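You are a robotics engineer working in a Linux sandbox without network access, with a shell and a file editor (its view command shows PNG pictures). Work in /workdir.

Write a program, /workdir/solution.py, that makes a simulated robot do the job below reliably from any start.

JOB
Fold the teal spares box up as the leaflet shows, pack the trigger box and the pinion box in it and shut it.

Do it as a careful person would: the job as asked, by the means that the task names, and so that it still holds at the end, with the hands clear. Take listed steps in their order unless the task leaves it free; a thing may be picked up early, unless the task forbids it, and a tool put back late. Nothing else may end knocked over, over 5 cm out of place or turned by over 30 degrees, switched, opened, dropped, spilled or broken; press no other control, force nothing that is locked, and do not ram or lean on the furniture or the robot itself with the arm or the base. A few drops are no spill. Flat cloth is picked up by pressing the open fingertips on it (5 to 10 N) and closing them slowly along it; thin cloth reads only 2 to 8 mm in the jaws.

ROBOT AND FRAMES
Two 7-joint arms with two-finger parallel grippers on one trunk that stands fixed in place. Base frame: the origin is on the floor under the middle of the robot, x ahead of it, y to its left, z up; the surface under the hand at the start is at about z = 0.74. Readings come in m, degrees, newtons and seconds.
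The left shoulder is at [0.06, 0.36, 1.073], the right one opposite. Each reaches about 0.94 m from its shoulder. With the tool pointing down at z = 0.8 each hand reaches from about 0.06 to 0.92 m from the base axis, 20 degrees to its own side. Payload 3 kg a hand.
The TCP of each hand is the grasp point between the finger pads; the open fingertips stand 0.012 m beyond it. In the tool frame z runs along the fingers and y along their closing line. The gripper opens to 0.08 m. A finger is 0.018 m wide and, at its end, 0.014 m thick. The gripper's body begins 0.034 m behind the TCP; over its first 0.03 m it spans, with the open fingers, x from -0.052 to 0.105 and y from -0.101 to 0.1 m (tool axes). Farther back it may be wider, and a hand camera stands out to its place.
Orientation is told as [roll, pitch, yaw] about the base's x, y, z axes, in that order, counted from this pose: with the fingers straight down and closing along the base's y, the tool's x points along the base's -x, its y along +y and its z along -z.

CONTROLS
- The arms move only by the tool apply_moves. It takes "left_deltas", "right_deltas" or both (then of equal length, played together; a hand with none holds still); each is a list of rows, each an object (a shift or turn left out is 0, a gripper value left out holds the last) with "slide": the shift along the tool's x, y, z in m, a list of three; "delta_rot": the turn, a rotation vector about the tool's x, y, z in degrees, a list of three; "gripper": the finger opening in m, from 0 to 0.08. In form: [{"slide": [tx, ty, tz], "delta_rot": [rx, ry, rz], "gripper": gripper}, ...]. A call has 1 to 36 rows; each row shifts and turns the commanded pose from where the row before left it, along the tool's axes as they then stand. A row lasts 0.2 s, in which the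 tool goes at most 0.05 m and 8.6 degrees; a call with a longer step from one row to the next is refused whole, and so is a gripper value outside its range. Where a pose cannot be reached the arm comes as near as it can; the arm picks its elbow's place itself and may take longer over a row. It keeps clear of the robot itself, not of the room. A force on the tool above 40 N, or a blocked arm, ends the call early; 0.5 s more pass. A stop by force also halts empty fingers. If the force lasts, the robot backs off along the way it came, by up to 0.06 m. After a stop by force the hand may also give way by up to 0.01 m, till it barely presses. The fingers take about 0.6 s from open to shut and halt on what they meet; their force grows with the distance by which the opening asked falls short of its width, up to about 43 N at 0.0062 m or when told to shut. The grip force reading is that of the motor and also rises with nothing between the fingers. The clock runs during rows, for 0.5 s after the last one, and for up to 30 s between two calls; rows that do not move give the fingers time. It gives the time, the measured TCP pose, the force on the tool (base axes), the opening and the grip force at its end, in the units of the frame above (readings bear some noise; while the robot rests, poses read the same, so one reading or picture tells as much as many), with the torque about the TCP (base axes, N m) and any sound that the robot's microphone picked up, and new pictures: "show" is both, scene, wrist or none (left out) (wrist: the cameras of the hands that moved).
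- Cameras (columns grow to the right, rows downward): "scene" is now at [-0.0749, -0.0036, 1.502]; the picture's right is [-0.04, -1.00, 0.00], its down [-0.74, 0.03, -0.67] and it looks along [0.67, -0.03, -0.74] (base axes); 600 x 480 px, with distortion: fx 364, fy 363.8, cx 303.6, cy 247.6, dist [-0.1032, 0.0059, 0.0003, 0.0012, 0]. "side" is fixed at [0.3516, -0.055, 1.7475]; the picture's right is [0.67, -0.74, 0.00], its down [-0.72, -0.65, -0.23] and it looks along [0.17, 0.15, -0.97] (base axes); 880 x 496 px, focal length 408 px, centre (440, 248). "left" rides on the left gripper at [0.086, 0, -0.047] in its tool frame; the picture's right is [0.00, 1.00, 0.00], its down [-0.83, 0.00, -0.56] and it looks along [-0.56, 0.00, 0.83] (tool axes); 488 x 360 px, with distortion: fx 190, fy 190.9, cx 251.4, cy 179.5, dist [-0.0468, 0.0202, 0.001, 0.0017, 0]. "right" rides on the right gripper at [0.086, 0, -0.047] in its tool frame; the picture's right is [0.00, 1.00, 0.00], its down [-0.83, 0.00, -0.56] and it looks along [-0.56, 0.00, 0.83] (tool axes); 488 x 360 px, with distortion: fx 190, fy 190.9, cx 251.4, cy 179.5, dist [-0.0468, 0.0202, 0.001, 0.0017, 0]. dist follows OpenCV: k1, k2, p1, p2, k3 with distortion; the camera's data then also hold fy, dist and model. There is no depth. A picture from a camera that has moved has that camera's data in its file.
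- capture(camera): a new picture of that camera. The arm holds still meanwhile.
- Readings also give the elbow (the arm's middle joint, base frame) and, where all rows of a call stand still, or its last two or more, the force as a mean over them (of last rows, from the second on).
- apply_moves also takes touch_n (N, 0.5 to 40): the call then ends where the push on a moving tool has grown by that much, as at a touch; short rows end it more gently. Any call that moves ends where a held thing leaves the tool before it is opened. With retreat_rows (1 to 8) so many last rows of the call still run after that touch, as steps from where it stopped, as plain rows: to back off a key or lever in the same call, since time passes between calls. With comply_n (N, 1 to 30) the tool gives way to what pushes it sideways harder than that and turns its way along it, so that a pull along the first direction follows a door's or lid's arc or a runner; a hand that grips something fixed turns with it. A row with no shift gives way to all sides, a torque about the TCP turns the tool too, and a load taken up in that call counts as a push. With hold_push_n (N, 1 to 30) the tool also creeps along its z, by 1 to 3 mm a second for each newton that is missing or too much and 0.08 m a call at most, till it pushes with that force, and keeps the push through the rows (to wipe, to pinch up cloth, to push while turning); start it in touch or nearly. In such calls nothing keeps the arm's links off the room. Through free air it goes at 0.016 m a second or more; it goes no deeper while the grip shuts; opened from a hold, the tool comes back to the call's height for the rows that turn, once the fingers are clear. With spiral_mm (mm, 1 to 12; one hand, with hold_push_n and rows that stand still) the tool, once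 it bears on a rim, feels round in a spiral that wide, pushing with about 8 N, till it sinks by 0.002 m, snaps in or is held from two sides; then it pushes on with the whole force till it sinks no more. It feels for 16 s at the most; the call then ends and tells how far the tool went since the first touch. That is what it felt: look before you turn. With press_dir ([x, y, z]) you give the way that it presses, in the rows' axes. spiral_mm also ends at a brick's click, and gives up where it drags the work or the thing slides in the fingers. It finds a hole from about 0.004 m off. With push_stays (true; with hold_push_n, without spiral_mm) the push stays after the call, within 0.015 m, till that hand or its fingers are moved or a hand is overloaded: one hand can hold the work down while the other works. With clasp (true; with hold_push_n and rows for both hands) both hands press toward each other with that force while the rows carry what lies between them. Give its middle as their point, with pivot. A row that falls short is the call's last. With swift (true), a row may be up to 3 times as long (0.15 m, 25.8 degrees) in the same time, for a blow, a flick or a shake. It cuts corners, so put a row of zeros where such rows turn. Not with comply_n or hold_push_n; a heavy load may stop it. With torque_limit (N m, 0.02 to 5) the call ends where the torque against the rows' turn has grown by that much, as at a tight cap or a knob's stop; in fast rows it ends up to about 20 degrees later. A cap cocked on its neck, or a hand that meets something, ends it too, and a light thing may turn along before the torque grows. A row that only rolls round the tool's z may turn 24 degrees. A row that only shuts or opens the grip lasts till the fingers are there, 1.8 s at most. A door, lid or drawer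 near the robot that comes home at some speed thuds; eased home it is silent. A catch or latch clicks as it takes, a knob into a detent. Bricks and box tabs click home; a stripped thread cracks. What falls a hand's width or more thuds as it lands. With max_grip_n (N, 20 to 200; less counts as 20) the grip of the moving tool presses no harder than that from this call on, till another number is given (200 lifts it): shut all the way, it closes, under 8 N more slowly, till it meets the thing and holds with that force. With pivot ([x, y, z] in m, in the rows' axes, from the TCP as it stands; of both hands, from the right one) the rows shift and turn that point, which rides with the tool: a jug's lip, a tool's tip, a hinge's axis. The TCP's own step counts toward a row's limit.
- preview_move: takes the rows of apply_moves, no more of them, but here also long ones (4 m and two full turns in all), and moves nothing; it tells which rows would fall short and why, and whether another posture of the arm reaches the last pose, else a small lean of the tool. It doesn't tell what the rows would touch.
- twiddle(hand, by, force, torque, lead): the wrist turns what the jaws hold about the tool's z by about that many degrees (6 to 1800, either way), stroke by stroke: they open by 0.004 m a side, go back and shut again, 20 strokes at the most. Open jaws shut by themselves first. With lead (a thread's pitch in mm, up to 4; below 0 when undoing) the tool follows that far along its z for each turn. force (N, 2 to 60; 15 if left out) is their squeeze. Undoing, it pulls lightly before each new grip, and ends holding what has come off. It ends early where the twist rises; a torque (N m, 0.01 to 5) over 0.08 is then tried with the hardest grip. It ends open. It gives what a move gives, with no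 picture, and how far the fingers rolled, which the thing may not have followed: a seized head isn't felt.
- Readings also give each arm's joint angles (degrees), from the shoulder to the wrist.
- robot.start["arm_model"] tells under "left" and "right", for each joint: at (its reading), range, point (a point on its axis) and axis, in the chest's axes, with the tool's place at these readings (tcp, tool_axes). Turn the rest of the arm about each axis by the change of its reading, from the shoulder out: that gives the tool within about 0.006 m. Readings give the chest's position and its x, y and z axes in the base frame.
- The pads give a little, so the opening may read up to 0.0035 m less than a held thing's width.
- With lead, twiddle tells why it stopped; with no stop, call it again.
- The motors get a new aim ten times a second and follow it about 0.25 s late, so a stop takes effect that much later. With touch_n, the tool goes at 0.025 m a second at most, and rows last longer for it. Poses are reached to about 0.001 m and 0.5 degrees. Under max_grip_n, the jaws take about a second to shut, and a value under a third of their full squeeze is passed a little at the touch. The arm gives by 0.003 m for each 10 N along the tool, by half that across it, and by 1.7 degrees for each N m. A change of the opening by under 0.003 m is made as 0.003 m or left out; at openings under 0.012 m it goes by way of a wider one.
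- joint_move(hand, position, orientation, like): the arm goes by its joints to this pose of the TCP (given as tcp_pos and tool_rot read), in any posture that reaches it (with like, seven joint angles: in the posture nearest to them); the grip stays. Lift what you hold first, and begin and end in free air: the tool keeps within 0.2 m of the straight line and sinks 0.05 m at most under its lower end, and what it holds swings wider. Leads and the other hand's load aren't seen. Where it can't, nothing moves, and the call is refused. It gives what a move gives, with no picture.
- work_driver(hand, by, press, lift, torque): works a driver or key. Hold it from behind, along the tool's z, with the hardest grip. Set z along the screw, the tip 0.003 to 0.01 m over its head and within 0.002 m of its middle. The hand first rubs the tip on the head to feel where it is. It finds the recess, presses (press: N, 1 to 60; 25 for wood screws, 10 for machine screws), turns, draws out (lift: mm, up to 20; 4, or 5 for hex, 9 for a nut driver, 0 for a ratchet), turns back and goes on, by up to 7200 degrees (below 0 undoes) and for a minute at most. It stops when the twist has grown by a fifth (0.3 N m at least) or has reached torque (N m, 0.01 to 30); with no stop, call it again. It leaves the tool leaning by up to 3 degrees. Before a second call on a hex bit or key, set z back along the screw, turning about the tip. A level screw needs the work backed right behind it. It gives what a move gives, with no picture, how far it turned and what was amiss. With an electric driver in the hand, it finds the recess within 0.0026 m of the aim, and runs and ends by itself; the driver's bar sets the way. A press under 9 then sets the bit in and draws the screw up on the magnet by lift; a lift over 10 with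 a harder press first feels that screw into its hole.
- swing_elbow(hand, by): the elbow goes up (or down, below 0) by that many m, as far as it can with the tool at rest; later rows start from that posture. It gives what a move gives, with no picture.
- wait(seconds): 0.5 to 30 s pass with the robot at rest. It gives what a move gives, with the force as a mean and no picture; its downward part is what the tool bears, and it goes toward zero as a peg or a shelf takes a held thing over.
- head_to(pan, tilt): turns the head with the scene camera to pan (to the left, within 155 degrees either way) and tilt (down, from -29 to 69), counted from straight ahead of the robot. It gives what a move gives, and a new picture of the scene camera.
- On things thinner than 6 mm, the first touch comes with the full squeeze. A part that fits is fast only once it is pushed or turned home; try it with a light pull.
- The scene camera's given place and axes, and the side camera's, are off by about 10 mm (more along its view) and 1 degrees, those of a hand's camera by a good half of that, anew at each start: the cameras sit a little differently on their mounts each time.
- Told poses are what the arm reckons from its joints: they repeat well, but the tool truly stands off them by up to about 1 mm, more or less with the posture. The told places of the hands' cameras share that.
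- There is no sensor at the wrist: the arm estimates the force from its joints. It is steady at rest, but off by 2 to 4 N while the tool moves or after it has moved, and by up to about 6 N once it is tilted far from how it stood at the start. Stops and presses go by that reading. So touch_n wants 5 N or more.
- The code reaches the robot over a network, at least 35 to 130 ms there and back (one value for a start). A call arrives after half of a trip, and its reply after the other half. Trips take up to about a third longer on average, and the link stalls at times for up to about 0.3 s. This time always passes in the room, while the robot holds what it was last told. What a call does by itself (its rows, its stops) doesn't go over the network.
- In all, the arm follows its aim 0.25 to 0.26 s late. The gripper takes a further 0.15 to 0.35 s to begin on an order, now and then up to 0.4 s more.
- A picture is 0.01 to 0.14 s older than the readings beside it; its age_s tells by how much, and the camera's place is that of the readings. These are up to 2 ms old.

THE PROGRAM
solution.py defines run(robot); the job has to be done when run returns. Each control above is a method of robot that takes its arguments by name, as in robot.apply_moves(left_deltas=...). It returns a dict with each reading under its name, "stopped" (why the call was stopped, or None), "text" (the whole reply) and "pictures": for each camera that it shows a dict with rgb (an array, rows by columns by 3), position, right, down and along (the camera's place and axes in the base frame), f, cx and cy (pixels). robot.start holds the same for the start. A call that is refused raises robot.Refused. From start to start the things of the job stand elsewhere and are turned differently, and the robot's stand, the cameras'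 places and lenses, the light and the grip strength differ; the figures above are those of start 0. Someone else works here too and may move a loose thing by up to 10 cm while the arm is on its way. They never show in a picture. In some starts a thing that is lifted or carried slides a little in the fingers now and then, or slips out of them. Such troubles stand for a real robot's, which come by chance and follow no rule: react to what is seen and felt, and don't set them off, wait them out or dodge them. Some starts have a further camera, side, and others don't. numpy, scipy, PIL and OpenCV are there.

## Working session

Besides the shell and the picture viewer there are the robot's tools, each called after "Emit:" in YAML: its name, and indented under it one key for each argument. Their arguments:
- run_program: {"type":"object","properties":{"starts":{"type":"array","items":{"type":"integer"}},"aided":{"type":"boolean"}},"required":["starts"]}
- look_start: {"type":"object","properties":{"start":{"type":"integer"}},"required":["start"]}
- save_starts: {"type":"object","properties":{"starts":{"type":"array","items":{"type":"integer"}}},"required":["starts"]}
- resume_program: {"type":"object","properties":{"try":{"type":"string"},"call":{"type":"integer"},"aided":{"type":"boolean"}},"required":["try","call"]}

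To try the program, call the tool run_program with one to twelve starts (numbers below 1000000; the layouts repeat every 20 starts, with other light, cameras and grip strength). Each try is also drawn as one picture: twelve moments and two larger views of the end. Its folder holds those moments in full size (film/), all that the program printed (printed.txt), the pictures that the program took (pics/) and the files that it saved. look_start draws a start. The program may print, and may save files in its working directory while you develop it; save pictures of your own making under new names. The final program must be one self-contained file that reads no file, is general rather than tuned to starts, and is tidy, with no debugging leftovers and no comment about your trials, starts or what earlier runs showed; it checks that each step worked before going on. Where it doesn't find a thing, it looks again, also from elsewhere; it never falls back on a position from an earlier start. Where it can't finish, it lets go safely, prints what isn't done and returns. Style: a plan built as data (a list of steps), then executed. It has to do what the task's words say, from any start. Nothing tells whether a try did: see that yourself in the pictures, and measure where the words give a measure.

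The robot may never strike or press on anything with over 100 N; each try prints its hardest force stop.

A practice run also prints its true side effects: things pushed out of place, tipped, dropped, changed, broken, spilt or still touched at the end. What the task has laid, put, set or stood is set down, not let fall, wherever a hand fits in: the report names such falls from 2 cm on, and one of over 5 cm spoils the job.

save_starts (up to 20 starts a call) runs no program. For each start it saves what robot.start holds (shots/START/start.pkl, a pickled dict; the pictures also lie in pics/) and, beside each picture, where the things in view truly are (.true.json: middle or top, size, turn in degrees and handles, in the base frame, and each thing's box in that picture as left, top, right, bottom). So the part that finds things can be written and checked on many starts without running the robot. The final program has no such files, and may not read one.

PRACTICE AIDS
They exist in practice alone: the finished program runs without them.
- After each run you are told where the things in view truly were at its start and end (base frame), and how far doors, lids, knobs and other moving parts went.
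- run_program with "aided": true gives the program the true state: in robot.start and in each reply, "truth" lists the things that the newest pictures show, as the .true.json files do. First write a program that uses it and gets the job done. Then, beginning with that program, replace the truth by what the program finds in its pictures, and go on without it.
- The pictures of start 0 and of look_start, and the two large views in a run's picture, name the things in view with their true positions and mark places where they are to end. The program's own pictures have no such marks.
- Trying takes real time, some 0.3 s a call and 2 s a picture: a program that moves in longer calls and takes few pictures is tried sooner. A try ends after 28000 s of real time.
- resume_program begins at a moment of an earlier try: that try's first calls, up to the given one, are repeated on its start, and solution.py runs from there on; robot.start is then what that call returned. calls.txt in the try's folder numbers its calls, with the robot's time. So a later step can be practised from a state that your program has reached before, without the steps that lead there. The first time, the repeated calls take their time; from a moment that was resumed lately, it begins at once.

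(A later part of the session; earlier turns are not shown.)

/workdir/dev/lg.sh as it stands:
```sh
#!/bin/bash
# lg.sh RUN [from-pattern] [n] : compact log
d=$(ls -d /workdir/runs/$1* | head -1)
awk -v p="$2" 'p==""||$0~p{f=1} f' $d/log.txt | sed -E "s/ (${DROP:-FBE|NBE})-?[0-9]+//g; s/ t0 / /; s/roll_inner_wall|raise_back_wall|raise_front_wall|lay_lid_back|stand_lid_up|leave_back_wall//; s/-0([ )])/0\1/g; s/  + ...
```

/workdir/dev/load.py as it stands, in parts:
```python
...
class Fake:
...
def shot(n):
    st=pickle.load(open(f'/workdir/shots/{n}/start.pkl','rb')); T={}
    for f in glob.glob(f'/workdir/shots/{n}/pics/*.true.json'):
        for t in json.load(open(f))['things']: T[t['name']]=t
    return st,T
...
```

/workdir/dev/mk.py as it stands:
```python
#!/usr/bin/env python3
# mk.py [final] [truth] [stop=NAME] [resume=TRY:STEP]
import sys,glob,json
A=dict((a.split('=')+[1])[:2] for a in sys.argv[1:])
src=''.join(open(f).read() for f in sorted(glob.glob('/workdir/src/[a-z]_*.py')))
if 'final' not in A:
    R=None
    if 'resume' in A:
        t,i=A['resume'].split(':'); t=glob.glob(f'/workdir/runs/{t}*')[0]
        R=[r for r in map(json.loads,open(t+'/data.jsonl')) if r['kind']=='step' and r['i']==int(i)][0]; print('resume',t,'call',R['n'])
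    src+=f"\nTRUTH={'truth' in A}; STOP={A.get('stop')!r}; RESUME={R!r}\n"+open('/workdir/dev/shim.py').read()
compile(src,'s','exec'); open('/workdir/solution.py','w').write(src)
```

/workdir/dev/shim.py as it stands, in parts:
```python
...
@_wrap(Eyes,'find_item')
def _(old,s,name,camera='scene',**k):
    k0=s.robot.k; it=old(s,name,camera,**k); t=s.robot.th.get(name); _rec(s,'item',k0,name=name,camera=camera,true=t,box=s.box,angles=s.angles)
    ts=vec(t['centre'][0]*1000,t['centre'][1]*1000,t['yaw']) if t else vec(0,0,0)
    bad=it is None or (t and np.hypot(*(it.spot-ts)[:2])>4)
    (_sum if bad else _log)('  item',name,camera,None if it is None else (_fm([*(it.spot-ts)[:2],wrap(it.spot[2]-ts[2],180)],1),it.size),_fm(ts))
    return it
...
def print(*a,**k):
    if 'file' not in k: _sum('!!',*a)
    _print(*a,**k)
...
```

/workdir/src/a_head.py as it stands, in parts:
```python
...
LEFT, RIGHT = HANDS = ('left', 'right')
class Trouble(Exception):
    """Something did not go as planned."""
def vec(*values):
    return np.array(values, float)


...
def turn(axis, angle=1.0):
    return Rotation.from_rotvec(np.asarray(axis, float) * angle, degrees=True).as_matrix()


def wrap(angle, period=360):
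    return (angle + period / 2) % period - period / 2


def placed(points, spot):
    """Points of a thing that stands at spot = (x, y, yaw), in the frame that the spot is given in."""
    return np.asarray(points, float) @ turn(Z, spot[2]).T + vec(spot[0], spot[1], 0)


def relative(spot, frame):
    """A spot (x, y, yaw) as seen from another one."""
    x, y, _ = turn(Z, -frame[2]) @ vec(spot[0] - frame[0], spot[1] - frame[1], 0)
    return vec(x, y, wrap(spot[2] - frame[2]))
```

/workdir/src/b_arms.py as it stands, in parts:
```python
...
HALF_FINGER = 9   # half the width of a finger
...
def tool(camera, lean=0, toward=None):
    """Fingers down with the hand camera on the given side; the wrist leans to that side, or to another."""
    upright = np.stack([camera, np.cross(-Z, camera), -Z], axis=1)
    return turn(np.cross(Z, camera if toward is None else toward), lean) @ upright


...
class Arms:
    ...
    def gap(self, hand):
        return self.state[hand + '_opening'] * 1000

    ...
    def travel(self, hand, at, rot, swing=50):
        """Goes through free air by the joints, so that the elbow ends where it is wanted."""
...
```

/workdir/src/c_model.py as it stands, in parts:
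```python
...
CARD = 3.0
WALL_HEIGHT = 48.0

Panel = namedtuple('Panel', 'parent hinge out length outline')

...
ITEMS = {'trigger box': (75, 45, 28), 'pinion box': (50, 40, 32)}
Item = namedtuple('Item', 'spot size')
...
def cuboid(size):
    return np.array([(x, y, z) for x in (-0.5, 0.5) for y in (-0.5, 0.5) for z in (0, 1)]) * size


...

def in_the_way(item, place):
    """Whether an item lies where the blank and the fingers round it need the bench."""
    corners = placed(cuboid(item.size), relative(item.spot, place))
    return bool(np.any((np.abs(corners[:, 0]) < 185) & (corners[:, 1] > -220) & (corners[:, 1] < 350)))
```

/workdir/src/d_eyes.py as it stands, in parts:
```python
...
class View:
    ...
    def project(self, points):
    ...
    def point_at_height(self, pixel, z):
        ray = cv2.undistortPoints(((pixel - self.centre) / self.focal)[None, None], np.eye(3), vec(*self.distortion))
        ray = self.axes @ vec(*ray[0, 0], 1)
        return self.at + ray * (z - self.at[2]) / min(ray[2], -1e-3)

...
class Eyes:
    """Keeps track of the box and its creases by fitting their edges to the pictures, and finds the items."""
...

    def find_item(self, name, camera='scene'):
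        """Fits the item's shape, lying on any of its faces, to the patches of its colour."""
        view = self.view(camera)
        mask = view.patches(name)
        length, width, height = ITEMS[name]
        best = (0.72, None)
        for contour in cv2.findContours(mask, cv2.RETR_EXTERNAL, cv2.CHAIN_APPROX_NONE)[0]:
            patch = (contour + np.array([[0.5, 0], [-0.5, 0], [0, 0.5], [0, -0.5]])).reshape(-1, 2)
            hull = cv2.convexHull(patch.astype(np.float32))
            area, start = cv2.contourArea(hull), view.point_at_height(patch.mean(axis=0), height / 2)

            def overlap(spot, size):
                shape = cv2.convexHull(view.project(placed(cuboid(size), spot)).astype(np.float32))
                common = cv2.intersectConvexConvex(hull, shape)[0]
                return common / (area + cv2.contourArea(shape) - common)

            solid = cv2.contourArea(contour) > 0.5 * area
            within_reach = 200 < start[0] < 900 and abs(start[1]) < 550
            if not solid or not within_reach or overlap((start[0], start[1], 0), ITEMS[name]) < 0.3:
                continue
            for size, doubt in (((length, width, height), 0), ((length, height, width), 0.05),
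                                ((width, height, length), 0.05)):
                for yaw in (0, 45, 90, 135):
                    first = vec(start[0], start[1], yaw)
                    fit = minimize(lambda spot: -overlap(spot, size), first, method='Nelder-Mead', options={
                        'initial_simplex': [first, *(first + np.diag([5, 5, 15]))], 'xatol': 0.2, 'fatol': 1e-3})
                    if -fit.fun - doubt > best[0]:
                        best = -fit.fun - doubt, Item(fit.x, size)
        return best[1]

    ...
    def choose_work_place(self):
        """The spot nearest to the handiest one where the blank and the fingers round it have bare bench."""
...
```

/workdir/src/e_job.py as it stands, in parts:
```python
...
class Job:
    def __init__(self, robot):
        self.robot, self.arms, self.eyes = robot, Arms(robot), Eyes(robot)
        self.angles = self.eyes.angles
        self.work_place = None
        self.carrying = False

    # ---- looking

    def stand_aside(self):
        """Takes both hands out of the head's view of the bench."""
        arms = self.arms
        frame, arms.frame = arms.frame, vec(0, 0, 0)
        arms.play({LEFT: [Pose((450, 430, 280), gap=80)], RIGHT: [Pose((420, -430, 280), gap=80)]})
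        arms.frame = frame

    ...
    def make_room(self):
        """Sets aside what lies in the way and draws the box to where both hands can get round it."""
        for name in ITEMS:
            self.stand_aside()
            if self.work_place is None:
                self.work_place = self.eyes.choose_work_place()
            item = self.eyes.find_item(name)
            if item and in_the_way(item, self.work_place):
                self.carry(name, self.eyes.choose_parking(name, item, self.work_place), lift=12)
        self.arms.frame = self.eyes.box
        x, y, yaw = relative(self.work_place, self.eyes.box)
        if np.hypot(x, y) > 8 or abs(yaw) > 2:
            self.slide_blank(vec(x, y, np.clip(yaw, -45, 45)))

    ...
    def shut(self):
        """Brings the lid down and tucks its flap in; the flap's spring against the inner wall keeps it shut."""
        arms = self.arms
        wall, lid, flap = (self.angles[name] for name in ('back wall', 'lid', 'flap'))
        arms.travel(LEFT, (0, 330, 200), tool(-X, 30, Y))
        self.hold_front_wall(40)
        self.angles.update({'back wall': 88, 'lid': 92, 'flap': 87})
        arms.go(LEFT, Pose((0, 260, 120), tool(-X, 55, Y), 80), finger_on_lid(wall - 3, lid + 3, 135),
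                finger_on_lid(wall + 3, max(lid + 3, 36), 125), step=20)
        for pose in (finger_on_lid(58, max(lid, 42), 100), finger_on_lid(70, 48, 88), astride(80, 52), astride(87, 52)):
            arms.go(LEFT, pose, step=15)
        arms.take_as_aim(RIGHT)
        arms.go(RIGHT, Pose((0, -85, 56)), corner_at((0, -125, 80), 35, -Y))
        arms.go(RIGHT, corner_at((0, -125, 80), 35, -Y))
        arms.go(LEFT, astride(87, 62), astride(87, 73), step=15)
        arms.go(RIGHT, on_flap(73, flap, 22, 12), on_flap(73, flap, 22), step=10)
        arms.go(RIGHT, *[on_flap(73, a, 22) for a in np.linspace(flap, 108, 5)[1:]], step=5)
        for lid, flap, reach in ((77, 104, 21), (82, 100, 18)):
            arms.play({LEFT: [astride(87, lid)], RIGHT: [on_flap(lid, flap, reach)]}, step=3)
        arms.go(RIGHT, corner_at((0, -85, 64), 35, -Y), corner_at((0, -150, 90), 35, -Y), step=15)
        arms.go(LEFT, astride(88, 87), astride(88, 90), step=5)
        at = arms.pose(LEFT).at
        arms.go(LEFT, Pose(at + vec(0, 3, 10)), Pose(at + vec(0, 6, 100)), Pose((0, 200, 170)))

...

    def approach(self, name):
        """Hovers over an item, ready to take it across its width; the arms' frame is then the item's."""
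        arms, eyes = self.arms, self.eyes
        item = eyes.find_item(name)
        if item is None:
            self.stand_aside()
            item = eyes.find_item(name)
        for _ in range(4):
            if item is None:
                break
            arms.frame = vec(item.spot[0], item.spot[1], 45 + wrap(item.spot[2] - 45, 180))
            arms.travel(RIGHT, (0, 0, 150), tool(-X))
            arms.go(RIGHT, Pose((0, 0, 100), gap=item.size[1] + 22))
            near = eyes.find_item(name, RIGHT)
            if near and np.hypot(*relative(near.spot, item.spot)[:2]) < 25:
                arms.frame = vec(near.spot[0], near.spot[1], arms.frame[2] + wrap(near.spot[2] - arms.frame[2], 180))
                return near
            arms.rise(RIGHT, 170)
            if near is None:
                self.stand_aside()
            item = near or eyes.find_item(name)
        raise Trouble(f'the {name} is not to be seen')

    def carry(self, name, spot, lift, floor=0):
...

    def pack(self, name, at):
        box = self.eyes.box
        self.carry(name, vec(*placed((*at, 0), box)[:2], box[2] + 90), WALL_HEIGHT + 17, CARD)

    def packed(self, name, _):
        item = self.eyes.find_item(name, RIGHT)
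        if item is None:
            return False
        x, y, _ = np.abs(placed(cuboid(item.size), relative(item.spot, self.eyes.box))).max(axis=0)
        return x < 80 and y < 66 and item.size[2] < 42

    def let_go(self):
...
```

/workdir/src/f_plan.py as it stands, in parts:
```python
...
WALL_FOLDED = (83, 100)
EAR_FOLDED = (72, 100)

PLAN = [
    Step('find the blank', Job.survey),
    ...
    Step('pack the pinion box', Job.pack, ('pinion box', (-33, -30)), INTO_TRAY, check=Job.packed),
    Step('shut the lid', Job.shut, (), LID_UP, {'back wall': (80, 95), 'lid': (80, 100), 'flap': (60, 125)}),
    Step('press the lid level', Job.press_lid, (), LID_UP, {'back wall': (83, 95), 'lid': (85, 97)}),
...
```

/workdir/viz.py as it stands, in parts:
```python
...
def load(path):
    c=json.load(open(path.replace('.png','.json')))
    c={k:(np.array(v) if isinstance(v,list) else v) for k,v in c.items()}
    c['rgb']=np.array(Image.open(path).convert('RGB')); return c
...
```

```bash
cd /workdir && DROP="FBE|NBE|FFE|NFE|FS|NS|FW|WT|IW|FWG|NWG|FL|BW|LID" W=230 dev/lg.sh 071_start12 "^## 17" 90
```

```text
## 17 @367 pack the trigger box
 item trigger box scene ('(1.5 0.0 -0.7)', (75, 45, 28)) (498 -173 -168)
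[369] T approach:1148 r(0 0 150) F(0 1 1) g80 b(61 246 -2) 
[370] approach:1149 r(0 1 100) F(0 0 2) g67 t(-1 0 13)y1t0 p(159 -34 15)y-1t0 
 item trigger box right ('(2.2 1.0 -0.0)', (75, 45, 28)) (498 -173 -168)
[372] carry:1164 r(0 0 55) F(1 -2 1) g67 t(-2 -1 13)y0t0 p(158 -36 15)y-2t0 
[373] carry:1165 r(0 0 7) F(-1 -1 2) g67 t(-2 -1 13)y0t0 p(158 -36 15)y-2t0 
[374] carry:1168 r(0 0 7) F(-1 -1 2) g44 t(-2 0 13)y0t0 p(158 -36 15)y-2t0 
[375] carry:1171 r(0 0 72) F(-1 -1 0) g44 t(-2 0 78)y0t0 p(158 -36 15)y-2t0 
[376] carry:1173 r(-195 63 72) F(-2 0 1) g34 t(-215 78 13)y-71t0 p(-298 -71 15)y-90t0 STOP stopped in row 5 (right hand): the held thing left the tool
## !! pack the trigger box: the trigger box slipped out of the jaws
[377] let_go:1201 r(-195 63 28) F(0 0 3) g0 b(-21 34 -90) TOUCH
[378] let_go:1203 r(-194 64 28) F(0 -1 2) g10 b(-21 34 -90) 
[379] let_go:1207 r(-195 63 170) F(0 0 1) g10 b(-21 34 -90) 
[380] stand_aside:743 l(450 430 280) F(1 -1 -1) g80 r(421 -429 281) F(0 0 1) g80 b(510 80 9) 
[381] T inspect:784 r(0 -40 170) F(0 -3 2) g80 b(-1 -1 0) 
[382] T inspect:785 l(0 331 270) F(1 -1 -1) g80 b(-1 -1 0) 
## look True 0.86 err (1.4 0.8 0.5)/90/90/87
## item trigger box right None (499 -118 -151)
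 item trigger box scene ('(2.4 -0.0 0.1)', (75, 45, 28)) (499 -118 -151)
[388] T approach:1148 r(0 0 150) F(1 -1 1) g80 b(105 169 -20) 
[389] approach:1149 r(0 0 100) F(0 -1 0) g67 t(-2 1 13)y-0t0 p(113 -128 15)y-19t0 
 item trigger box right ('(1.5 2.0 0.5)', (75, 45, 28)) (499 -118 -151)
[391] carry:1164 r(0 0 55) F(-1 -1 2) g67 t(-2 -1 13)y-1t0 p(112 -131 15)y-20t0 
[392] carry:1165 r(0 0 7) F(-1 -1 2) g67 t(-2 -1 13)y-1t0 p(112 -131 15)y-20t0 
[393] carry:1168 r(0 0 7) F(-1 -1 2) g44 t(-1 1 13)y-1t0 p(112 -131 15)y-20t0 
[394] carry:1171 r(-1 0 72) F(-1 -1 0) g44 t(-3 0 78)y-1t0 p(112 -131 15)y-20t0 
[395] carry:1173 r(0 0 72) F(-1 0 1) g44 t(-1 0 77)y0t0 p(-298 -71 15)y-90t0 
[396] carry:1174 r(0 0 25) F(-1 0 2) g44 t(-1 0 31)y0t0 p(-298 -71 15)y-90t0 
[397] carry:1177 r(0 0 10) F(1 0 2) g44 t(-1 0 16)y0t0 p(-298 -71 15)y-90t0 TOUCH
[398] carry:1178 r(0 0 10) F(0 0 1) g53 t(-1 0 16)y0t0 p(-298 -71 15)y-90t0 
[399] carry:1180 r(0 0 150) F(-1 0 1) g53 t(-1 0 16)y0t0 p(-298 -71 15)y-90t0 
[400] T inspect:784 r(1 -40 170) F(1 0 1) g53 b(-1 -1 -1) 
[401] T inspect:785 l(0 331 270) F(2 -2 0) g80 b(-1 -1 -1) 
## look True 0.74 err (1.4 1.0 0.5)/90/90/87/91
## item trigger box right ('(-0.0 4.8 -0.5)', (75, 45, 28)) (541 105 -80)
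## 18 @405 pack the pinion box
 item pinion box scene ('(3.8 -0.7 -6.7)', (50, 40, 32)) (662 -175 10)
[407] T approach:1148 r(0 0 150) F(0 -1 0) g53 b(-140 264 6) 
[408] approach:1149 r(0 0 100) F(1 -1 1) g62 t(-109 287 16)y-83t0 p(-4 1 15)y7t0 
 item pinion box right ('(1.9 1.3 0.2)', (50, 40, 32)) (662 -175 10)
[410] carry:1164 r(0 1 54) F(1 -1 2) g62 t(-71 296 16)y90t0 p(-50 22 15)y-0t0 
[411] carry:1165 r(0 0 7) F(1 -1 2) g62 t(-71 296 16)y90t0 p(-68 31 15)y-0t0 
[412] carry:1168 r(0 0 7) F(1 -1 2) g0 t(-71 296 16)y90t0 p(-68 31 15)y-0t0 
## !! pack the pinion box: the pinion box is not in the jaws
[413] let_go:1201 r(0 0 4) F(0 0 1) g0 b(-105 277 -1) 
[414] let_go:1203 r(0 0 4) F(0 -1 1) g10 b(-105 277 -1) 
[415] let_go:1207 r(0 0 170) F(1 0 0) g10 b(-105 277 -1) 
[416] stand_aside:743 l(450 431 279) F(1 0 -1) g80 r(422 -430 281) F(0 -2 1) g80 b(510 80 9) 
[417] T inspect:784 r(0 -41 170) F(0 -1 2) g80 b(-1 -1 -1) 
[418] T inspect:785 l(0 330 270) F(1 -1 -1) g80 b(-1 -1 -1) 
## look True 0.85 err (1.5 1.1 0.5)/90/90/87
## item pinion box right None (591 -155 10)
 item pinion box scene ('(3.2 -1.2 -6.1)', (50, 40, 32)) (591 -155 10)
[424] T approach:1148 r(0 0 150) F(2 -1 0) g80 b(-67 241 6) 
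[425] approach:1149 r(0 0 100) F(0 0 1) g62 t(-35 264 16)y-84t0 p(-3 1 15)y6t0 
 item pinion box right ('(2.4 1.4 0.2)', (50, 40, 32)) (591 -155 10)
[427] carry:1164 r(0 0 54) F(0 -1 1) g62 t(-6 264 16)y90t0 p(-3 -1 15)y-0t0 
[428] carry:1165 r(-1 0 7) F(2 -2 2) g62 t(-6 264 16)y90t0 p(-3 -1 15)y-0t0 
[429] carry:1168 r(0 0 7) F(1 -1 1) g40 t(-6 264 16)y90t0 p(-2 0 15)y-0t0 
[430] carry:1171 r(0 0 72) F(1 0 -1) g40 t(-6 264 16)y90t0 p(-2 0 80)y-0t0 
[431] carry:1173 r(0 0 72) F(-1 -1 1) g40 t(48 -66 16)y0t0 p(-2 1 80)y0t0 
[432] carry:1174 r(0 0 25) F(0 0 2) g40 t(48 -66 16)y0t0 p(-2 1 33)y0t0 
[433] carry:1177 r(0 0 10) F(-1 0 2) g40 t(48 -66 16)y0t0 p(-2 1 18)y0t0 TOUCH
[434] carry:1178 r(0 0 10) F(-1 0 2) g48 t(48 -66 16)y0t0 p(-2 1 18)y0t0 
[435] carry:1180 r(0 0 150) F(0 0 0) g48 t(48 -66 16)y0t0 p(-2 1 18)y0t0 
[436] T inspect:784 r(0 -40 170) F(-1 -2 0) g48 b(-2 -1 -1) 
[437] T inspect:785 l(0 330 270) F(1 -2 -1) g80 b(-2 -1 -1) 
## look True 0.75 err (1.3 0.8 0.5)/90/90/87/91
 item pinion box right ('(-1.0 1.9 -1.6)', (50, 40, 32)) (484 44 100)
## 19 @441 shut the lid
[442] T shut:1106 l(0 330 200) F(2 -2 0) g80 b(-1 -1 -1) 
[443] hold_front_wall:1041 r(0 -80 110) F(2 0 1) g80 b(-1 -1 0) 
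[444] hold_front_wall:1042 r(0 -80 62) F(1 -1 0) g80 b(-1 -1 0) 
[445] hold_front_wall:1042 r(1 -81 49) F(1 -1 0) g80 b(-1 0 0) TOUCH
[446] hold_front_wall:1042 r(1 -81 49) F(0 -2 19) g80 b(-1 0 0) 
[447] shut:1109 l(0 158 116) F(0 0 0) g80 r(1 -80 48) F(-1 -2 19) g80 b(-1 0 0) 
[448] shut:1112 l(0 121 96) F(2 -1 0) g80 r(1 -80 48) F(-1 -2 21) g80 b(-1 0 0) 
[449] shut:1112 l(-1 88 79) F(2 -3 0) g80 r(1 -81 48) F(-1 -2 19) g80 b(-1 0 0) 
[450] shut:1112 l(0 65 69) F(2 -1 -1) g80 r(1 -81 48) F(-2 -3 21) g80 b(-1 0 0) 
[451] shut:1112 l(0 58 66) F(0 -1 0) g80 r(1 -81 48) F(-1 -2 19) g80 b(-1 0 0) 
[452] shut:1114 r(0 -131 67) F(1 0 -1) g80 b(-1 0 0) 
[453] shut:1115 r(0 -133 75) F(-1 0 0) g80 b(-1 0 0) 
[454] shut:1116 l(0 49 55) F(0 0 2) g80 b(-1 -2 0) 
[455] shut:1117 r(0 -85 80) F(0 -3 2) g80 b(-1 -2 0) 
[456] shut:1118 r(0 -71 72) F(0 -4 0) g80 b(-1 -1 0) 
[457] shut:1120 l(0 49 52) F(2 2 1) g80 r(0 -73 63) F(-2 -4 2) g80 b(-1 0 0) 
[458] shut:1120 l(0 47 49) F(2 1 -2) g80 r(0 -77 53) F(0 -3 2) g80 b(-2 1 0) 
[459] shut:1121 r(-1 -158 84) F(0 1 -1) g80 b(-1 -1 0) 
[460] shut:1122 l(0 45 44) F(0 0 1) g80 b(-1 -1 0) 
```

```bash
cd /workdir && cat dev/load.py; sed -n 1,40p dev/t2.py; ls shots | tr '\n' ' '; python3 - <<'E'
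import json,glob
f=sorted(glob.glob('/workdir/shots/13/pics/*scene*.true.json'))
print(f)
d=json.load(open(f[0]))
d=d if isinstance(d,list) else d.get('things',d)
for t in d:
    if 'teal spares box ' not in t['name']: print({k:t[k] for k in t if k not in('box',)})
E
```

```text
import glob,pickle,json,numpy as np,cv2,sys
from PIL import Image
src=''.join(open(f).read() for f in sorted(glob.glob('/workdir/src/[a-d]_*.py')))
exec(compile(src,'src','exec'))
class Fake:
    def __init__(s,pics): s.pics=pics
    def capture(s,camera): return {'pictures':s.pics}
def shot(n):
    st=pickle.load(open(f'/workdir/shots/{n}/start.pkl','rb')); T={}
    for f in glob.glob(f'/workdir/shots/{n}/pics/*.true.json'):
        for t in json.load(open(f))['things']: T[t['name']]=t
    return st,T
def pic(path):
    c=json.load(open(path.replace('.png','.json'))); c['rgb']=np.array(Image.open(path).convert('RGB')); return c
def tile(ims,cols,out):
    ims=list(ims)
    while len(ims)%cols: ims.append(ims[0]*0)
    Image.fromarray(np.vstack([np.hstack(ims[i:i+cols]) for i in range(0,len(ims),cols)]).clip(0,255).astype('uint8')).save(out)
exec(open('dev/load.py').read())
np.set_printoptions(precision=0,suppress=True,linewidth=200)
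def blank_of(T):
    b=T['teal spares box']; return vec(*np.array(b['centre'][:2])*1000,wrap(b['yaw'],180))
for n in range(20):
    st,T=shot(n); fr=blank_of(T); yaw=fr[2]
    out=[]
    for hand,stations in ((RIGHT,((0,-50,-Y),(0,-200,-Y),(60,-20,-X),(60,-150,-X))),(LEFT,((40,220,Y),(20,100,Y),(80,200,-X),(60,50,-X)))):
        for x,y,cam in stations:
            at=placed(vec(x,y,190),fr)+Z*740; rot=turn(Z,yaw)@tool(cam); tcp=(at-rot[:,2]*TIP)/1000-st['chest position']
            q=posture(st['arm_model'][hand],tcp,rot,50); a,ax,pl=arm_chain(st['arm_model'][hand],q)
            out.append(f"{np.linalg.norm(a-tcp)*1000:.0f}/{q[3]:.0f}/{q[6]:.0f}")
    print(n,fr,*out,'|',*[np.array([*np.array(T[k]['centre'][:2])*1000]) for k in ITEMS if k in T])
0 1 10 11 12 13 14 15 16 17 18 19 2 3 4 5 6 7 8 9 ['/workdir/shots/13/pics/000_scene.true.json']
{'name': 'teal spares box', 'centre': [0.518, 0.062, 0.741], 'size': [0.183, 0.163, 0.003], 'yaw': 1.0, 'tilt': 0, 'foot_top_z': [0.74, 0.743]}
{'name': 'trigger box', 'centre': [0.41, -0.211, 0.754], 'size': [0.075, 0.045, 0.028], 'yaw': 143.0, 'tilt': 0, 'foot_top_z': [0.74, 0.768]}
{'name': 'pinion box', 'centre': [0.589, -0.161, 0.756], 'size': [0.05, 0.04, 0.032], 'yaw': 9.0, 'tilt': 0, 'foot_top_z': [0.74, 0.772]}
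{'name': 'box leaflet', 'centre': [0.805, 0.134, 0.873], 'size': [0.42, 0.193, 0.265], 'yaw': -84.0, 'tilt': 0, 'foot_top_z': [0.74, 1.005]}
```

```bash
cd /workdir
cat > dev/t7.py <<'E'
exec(open('dev/load.py').read())
np.set_printoptions(precision=0,suppress=True,linewidth=200)
for n in range(20):
    st,T=shot(n); b=T['teal spares box']; fr=vec(*np.array(b['centre'][:2])*1000,wrap(b['yaw'],180))
    e=Eyes(Fake(st['pictures'])); e.box=fr
    wp=e.choose_work_place(); o=[]
    for k,t in T.items():
        if k.startswith('teal'): continue
        sp=vec(*np.array(t['centre'][:2])*1000,t['yaw']); it=Item(sp,tuple(np.array(t['size'])*1000))
        if k in ITEMS: o.append(f"{k[0]} {relative(sp,fr)[:2]} {int(in_the_way(it,fr))}{int(in_the_way(it,wp))}")
        elif 'leaflet' not in k: o.append(f"{k} {relative(sp,fr)[:2]}")
    print(n,fr,relative(wp,fr),*o)
E
python3 dev/t7.py
```

```text
0 [639.  81.  34.] [-67.  56. -25.] t [-133. -272.] 00 p [-231. -167.] 00
1 [552. 228.  40.] [ -89. -119.  -31.] t [-230. -358.] 00 p [-129. -334.] 01
2 [487. 170.  28.] [-24. -89. -19.] t [ -29. -247.] 11 p [-196. -234.] 01
3 [487. 151.  34.] [-19. -73. -25.] t [  74. -357.] 01 p [ -69. -358.] 00
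4 [438. 151.  -6.] [ 46. -77.  16.] t [ 244. -272.] 01 p [ 143. -238.] 11
5 [450.  83.  -6.] [58.  3. 14.] t [ 113. -232.] 11 p [ 199. -289.] 00
6 [479.  28.  12.] [16. 50. -2.] t [ -39. -292.] 00 p [  15. -221.] 10 red gasket [ -53. -621.]
7 [457. 115.  20.] [ 25. -46.  -6.] t [ 175. -295.] 00 p [ -43. -283.] 01
8 [447.  72. -11.] [19. 12. 24.] t [ 268. -121.] 01 p [ 136. -250.] 00
9 [469.   8.  -8.] [-3. 72. 18.] t [  93. -236.] 10 p [   7. -263.] 00 red gasket [ 176. -631.]
10 [463.  72.  15.] [38. -2. -4.] t [ 132. -214.] 11 p [ -21. -318.] 00
11 [509. 161.  -5.] [ 22. -79.  14.] t [  -7. -270.] 01 p [ 139. -323.] 00
12 [480.  99.   9.] [ 21. -23.   0.] t [ -25. -271.] 00 p [ 136. -215.] 11
13 [518.  62.   1.] [-10.  18.   7.] t [-113. -271.] 00 p [  67. -224.] 10
14 [518.  91.   9.] [-12.  -9.  -1.] t [  50. -417.] 00 p [  59. -260.] 01
15 [504.  52.  13.] [-33.  36.  -5.] t [  19. -316.] 00 p [-146. -252.] 10 red gasket [ -94. -638.]
16 [477. 153.  25.] [  4. -83. -17.] t [  71. -407.] 00 p [ -53. -258.] 01 red gasket [-155. -638.]
17 [575. 183.  33.] [-30. -92. -25.] t [ -74. -361.] 00 p [-145. -253.] 01 red gasket [-257. -637.]
18 [551. 158.  20.] [-67. -59. -12.] t [ -32. -243.] 11 p [-200. -261.] 01 red gasket [-200. -565.]
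19 [583. 124.  -1.] [-50. -45.   9.] t [  52. -411.] 00 p [  14. -254.] 01
```

```bash
cd /workdir && ls pics | head -50; ls start0/pics
```

```text
c.png
d.png
lay.png
lay2.png
leaf0.png
r0.png
r1.png
sheet0.png
sheet12.png
sheet18.png
sheet6.png
t.png
000_left.json
000_left.png
000_right.json
000_right.png
000_scene.json
000_scene.png
000_side.json
000_side.png
```

View /workdir/runs/071_start12/film.png

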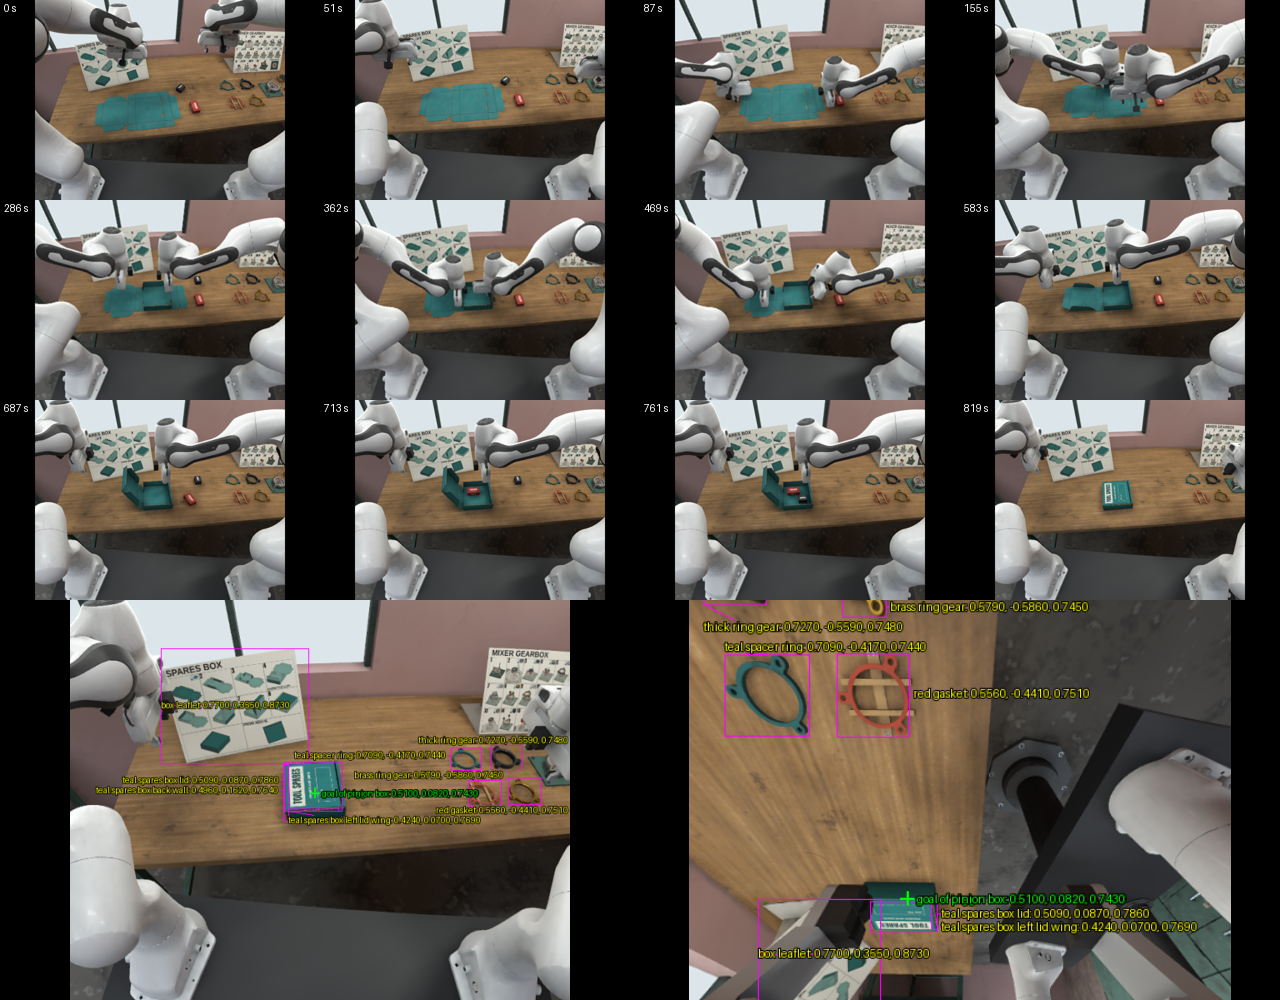

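View /workdir/pics/leaf0.png

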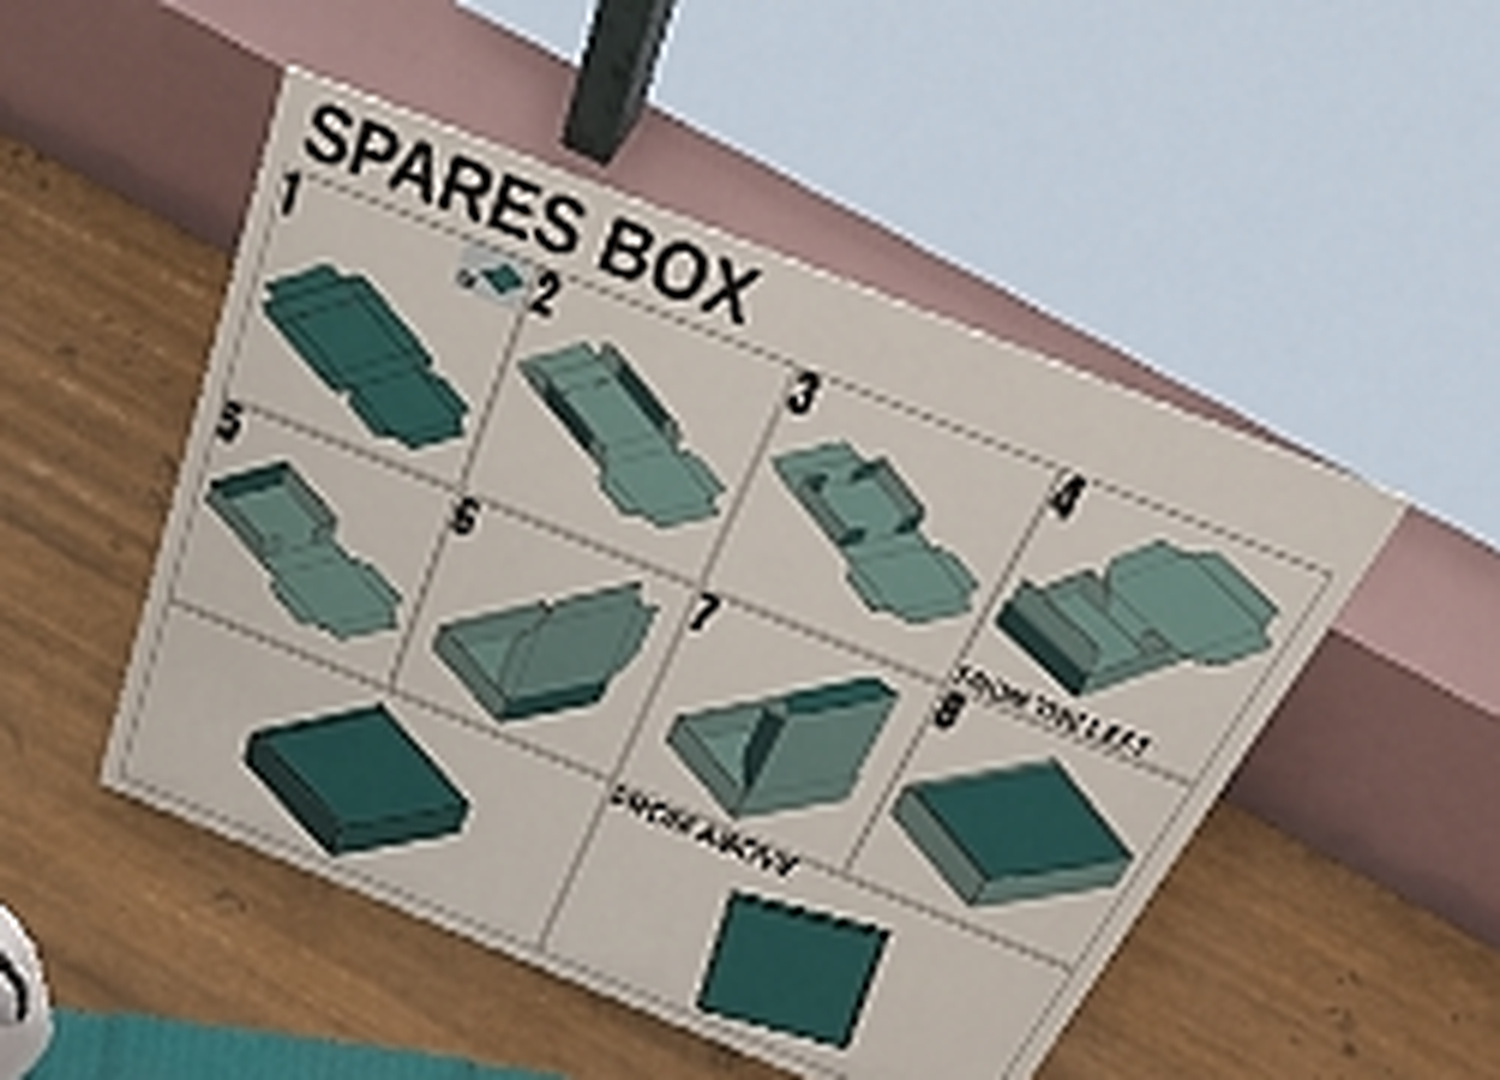

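```bash
cd /workdir && python3 - <<'E'
import re
def sub(f,a,b,n=1):
    s=open(f).read(); assert s.count(a)>=1,(f,a); assert n!=1 or s.count(a)==1,(f,a,s.count(a)); open(f,'w').write(s.replace(a,b))
c,d,e,p=[f'src/{x}.py' for x in ('c_model','d_eyes','e_job','f_plan')]
sub(c,'''def in_the_way(item, place):
    """Whether an item lies where the blank and the fingers round it need the bench."""
    corners = placed(cuboid(item.size), relative(item.spot, place))
    return bool(np.any((np.abs(corners[:, 0]) < 185) & (corners[:, 1] > -220) & (corners[:, 1] < 350)))
''','''def in_the_way(item, *places):
    """Whether an item lies where the blank, at one of these places, and the fingers round it need the bench."""
    corners = np.concatenate([placed(cuboid(item.size), relative(item.spot, place)) for place in places])
    return bool(np.any((np.abs(corners[:, 0]) < 185) & (corners[:, 1] > -220) & (corners[:, 1] < 350)))


def place_in_tray(size, wanted, others):
    """The place nearest to the wanted one where an item, lengthwise along y, and the fingers beside it fit in."""
    length, width, _ = size
    outline = np.array([(x * side, y, 0) for x, reach in ((width / 2, length / 2), (width / 2 + 18, HALF_FINGER))
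                        for side in (-1, 0, 1) for y in np.linspace(-reach, reach, 5)])

    def room(at):
        points = outline + (*at, 0)
        gaps = [TRAY - np.abs(points[:, :2])]
        for other in others:
            seen = (points - vec(*other.spot[:2], 0)) @ turn(Z, other.spot[2])
            gaps.append((np.abs(seen) - np.divide(other.size, 2))[:, :2].max(axis=1))
        return min(gap.min() for gap in gaps)

    best = max(product(range(-48, 49, 3), repeat=2), key=lambda at: min(room(at), 10) - np.hypot(*wanted - vec(*at)) / 100)
    return best if room(best) > 4 else None
''')
sub(c,"WALL_HEIGHT = 48.0\n","WALL_HEIGHT = 48.0\nTRAY = vec(88, 73)    # half its inner width and depth\n")
sub(d,'''    def find_item(self, name, camera='scene'):
        """Fits the item's shape, lying on any of its faces, to the patches of its colour."""''','''    def find_item(self, name, camera='scene', floor=0):
        """Fits the item's shape, lying on any of its faces, to the patches of its colour."""''')
sub(d,"view.point_at_height(patch.mean(axis=0), height / 2)","view.point_at_height(patch.mean(axis=0), floor + height / 2)")
sub(d,"view.project(placed(cuboid(size), spot)).astype","view.project(placed(cuboid(size), spot) + Z * floor).astype")
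sub(e,"        self.carrying = False\n\n    # ---- looking","        self.carrying = False\n        self.contents = {}\n\n    # ---- looking")
sub(e,"if item and in_the_way(item, self.work_place):","if item and in_the_way(item, self.work_place, self.eyes.box):")
sub(e,'''        wall, lid, flap = (self.angles[name] for name in ('back wall', 'lid', 'flap'))
''','''        wall, lid, flap = min(self.angles['back wall'], 58), min(self.angles['lid'], 52), self.angles['flap']
''')
sub(e,'''    def approach(self, name):
        """Hovers over an item, ready to take it across its width; the arms' frame is then the item's."""
        arms, eyes = self.arms, self.eyes
        item = eyes.find_item(name)
        if item is None:
            self.stand_aside()
            item = eyes.find_item(name)
        for _ in range(4):
            if item is None:
                break
            arms.frame''','''    def locate(self, name):
        """Looks for an item from the head, then with the hands out of the way, then from above with a hand."""
        item = self.eyes.find_item(name)
        if item is None:
            self.stand_aside()
            item = self.eyes.find_item(name)
        for x, y in ((0, -250), (-50, -420), (120, -250), (60, -60)):
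            if item is None:
                self.arms.frame = self.eyes.box
                self.arms.travel(RIGHT, (x, y, 220), tool(-X))
                item = self.eyes.find_item(name, RIGHT)
        if item is None:
            raise Trouble(f'the {name} is not to be seen')
        return item

    def approach(self, name):
        """Hovers over an item, ready to take it across its width; the arms' frame is then the item's."""
        arms, eyes = self.arms, self.eyes
        item = self.locate(name)
        for _ in range(4):
            arms.frame''')
sub(e,'''            if near is None:
                self.stand_aside()
            item = near or eyes.find_item(name)
        raise Trouble(f'the {name} is not to be seen')
''','''            item = near or self.locate(name)
        raise Trouble(f'the {name} is not where it was seen')
''')
sub(e,'''    def pack(self, name, at):
        box = self.eyes.box
        self.carry(name, vec(*placed((*at, 0), box)[:2], box[2] + 90), WALL_HEIGHT + 17, CARD)

    def packed(self, name, _):
        item = self.eyes.find_item(name, RIGHT)
        if item is None:
            return False
        x, y, _ = np.abs(placed(cuboid(item.size), relative(item.spot, self.eyes.box))).max(axis=0)
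        return x < 80 and y < 66 and item.size[2] < 42
''','''    def pack(self, name, wanted):
        box, at = self.eyes.box, place_in_tray(ITEMS[name], wanted, self.contents.values())
        self.carry(name, vec(*placed((*at, 0), box)[:2], box[2] + 90), WALL_HEIGHT + 17, CARD)

    def packed(self, name, wanted):
        """Whether the item lies flat in the tray and leaves room for what is still to come."""
        item = self.eyes.find_item(name, RIGHT, CARD)
        if item is None or item.size[2] > WALL_HEIGHT - 2 * CARD:
            return False
        contents = {**self.contents, name: item._replace(spot=relative(item.spot, self.eyes.box))}
        inside = np.all(np.abs(placed(cuboid(item.size), contents[name].spot))[:, :2] < TRAY + 6)
        if inside and all(place_in_tray(ITEMS[other], wanted, contents.values()) for other in ITEMS.keys() - contents):
            self.contents = contents
        return name in self.contents
''')
sub(p,"{'back wall': (80, 95), 'lid': (80, 100), 'flap': (60, 125)}","{'back wall': (78, 97), 'lid': (75, 100), 'flap': ANY}")
sub(p,"EAR_FOLDED = (72, 100)\n","EAR_FOLDED = (72, 100)\nANY = (-180, 180)\n")
sub('dev/shim.py',"def _(old,s,name,camera='scene',**k):\n    k0=s.robot.k; it=old(s,name,camera,**k)","def _(old,s,name,camera='scene',*a,**k):\n    k0=s.robot.k; it=old(s,name,camera,*a,**k)")
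E
cat > /tmp/t.py <<'E'
exec(open('dev/load.py').read())
import time
t=time.time(); print(place_in_tray(ITEMS['trigger box'],(33,20),[]),time.time()-t)
for sp in ((33,20,90),(0,0,90),(0,0,0),(0,-30,90),(-20,-30,90),(10,-30,60),(0,-20,0),(0,30,0),(15,0,90),(25,0,45)):
    t=time.time(); print(sp,place_in_tray(ITEMS['pinion box'],(-33,-30),[Item(vec(*sp),ITEMS['trigger box'])]),round(time.time()-t,2))
E
python3 /tmp/t.py
```

```text
(33, 21) 0.008551836013793945
(33, 20, 90) (-39, -30) 0.02
(0, 0, 90) None 0.02
(0, 0, 0) None 0.02
(0, -30, 90) (-33, 39) 0.02
(-20, -30, 90) (33, 27) 0.02
(10, -30, 60) (-39, 27) 0.02
(0, -20, 0) (-33, 39) 0.02
(0, 30, 0) (-33, -30) 0.02
(15, 0, 90) None 0.02
(25, 0, 45) (-39, 30) 0.02
```

```bash
cd /workdir && python3 dev/mk.py && nproc
```

```text
2
```

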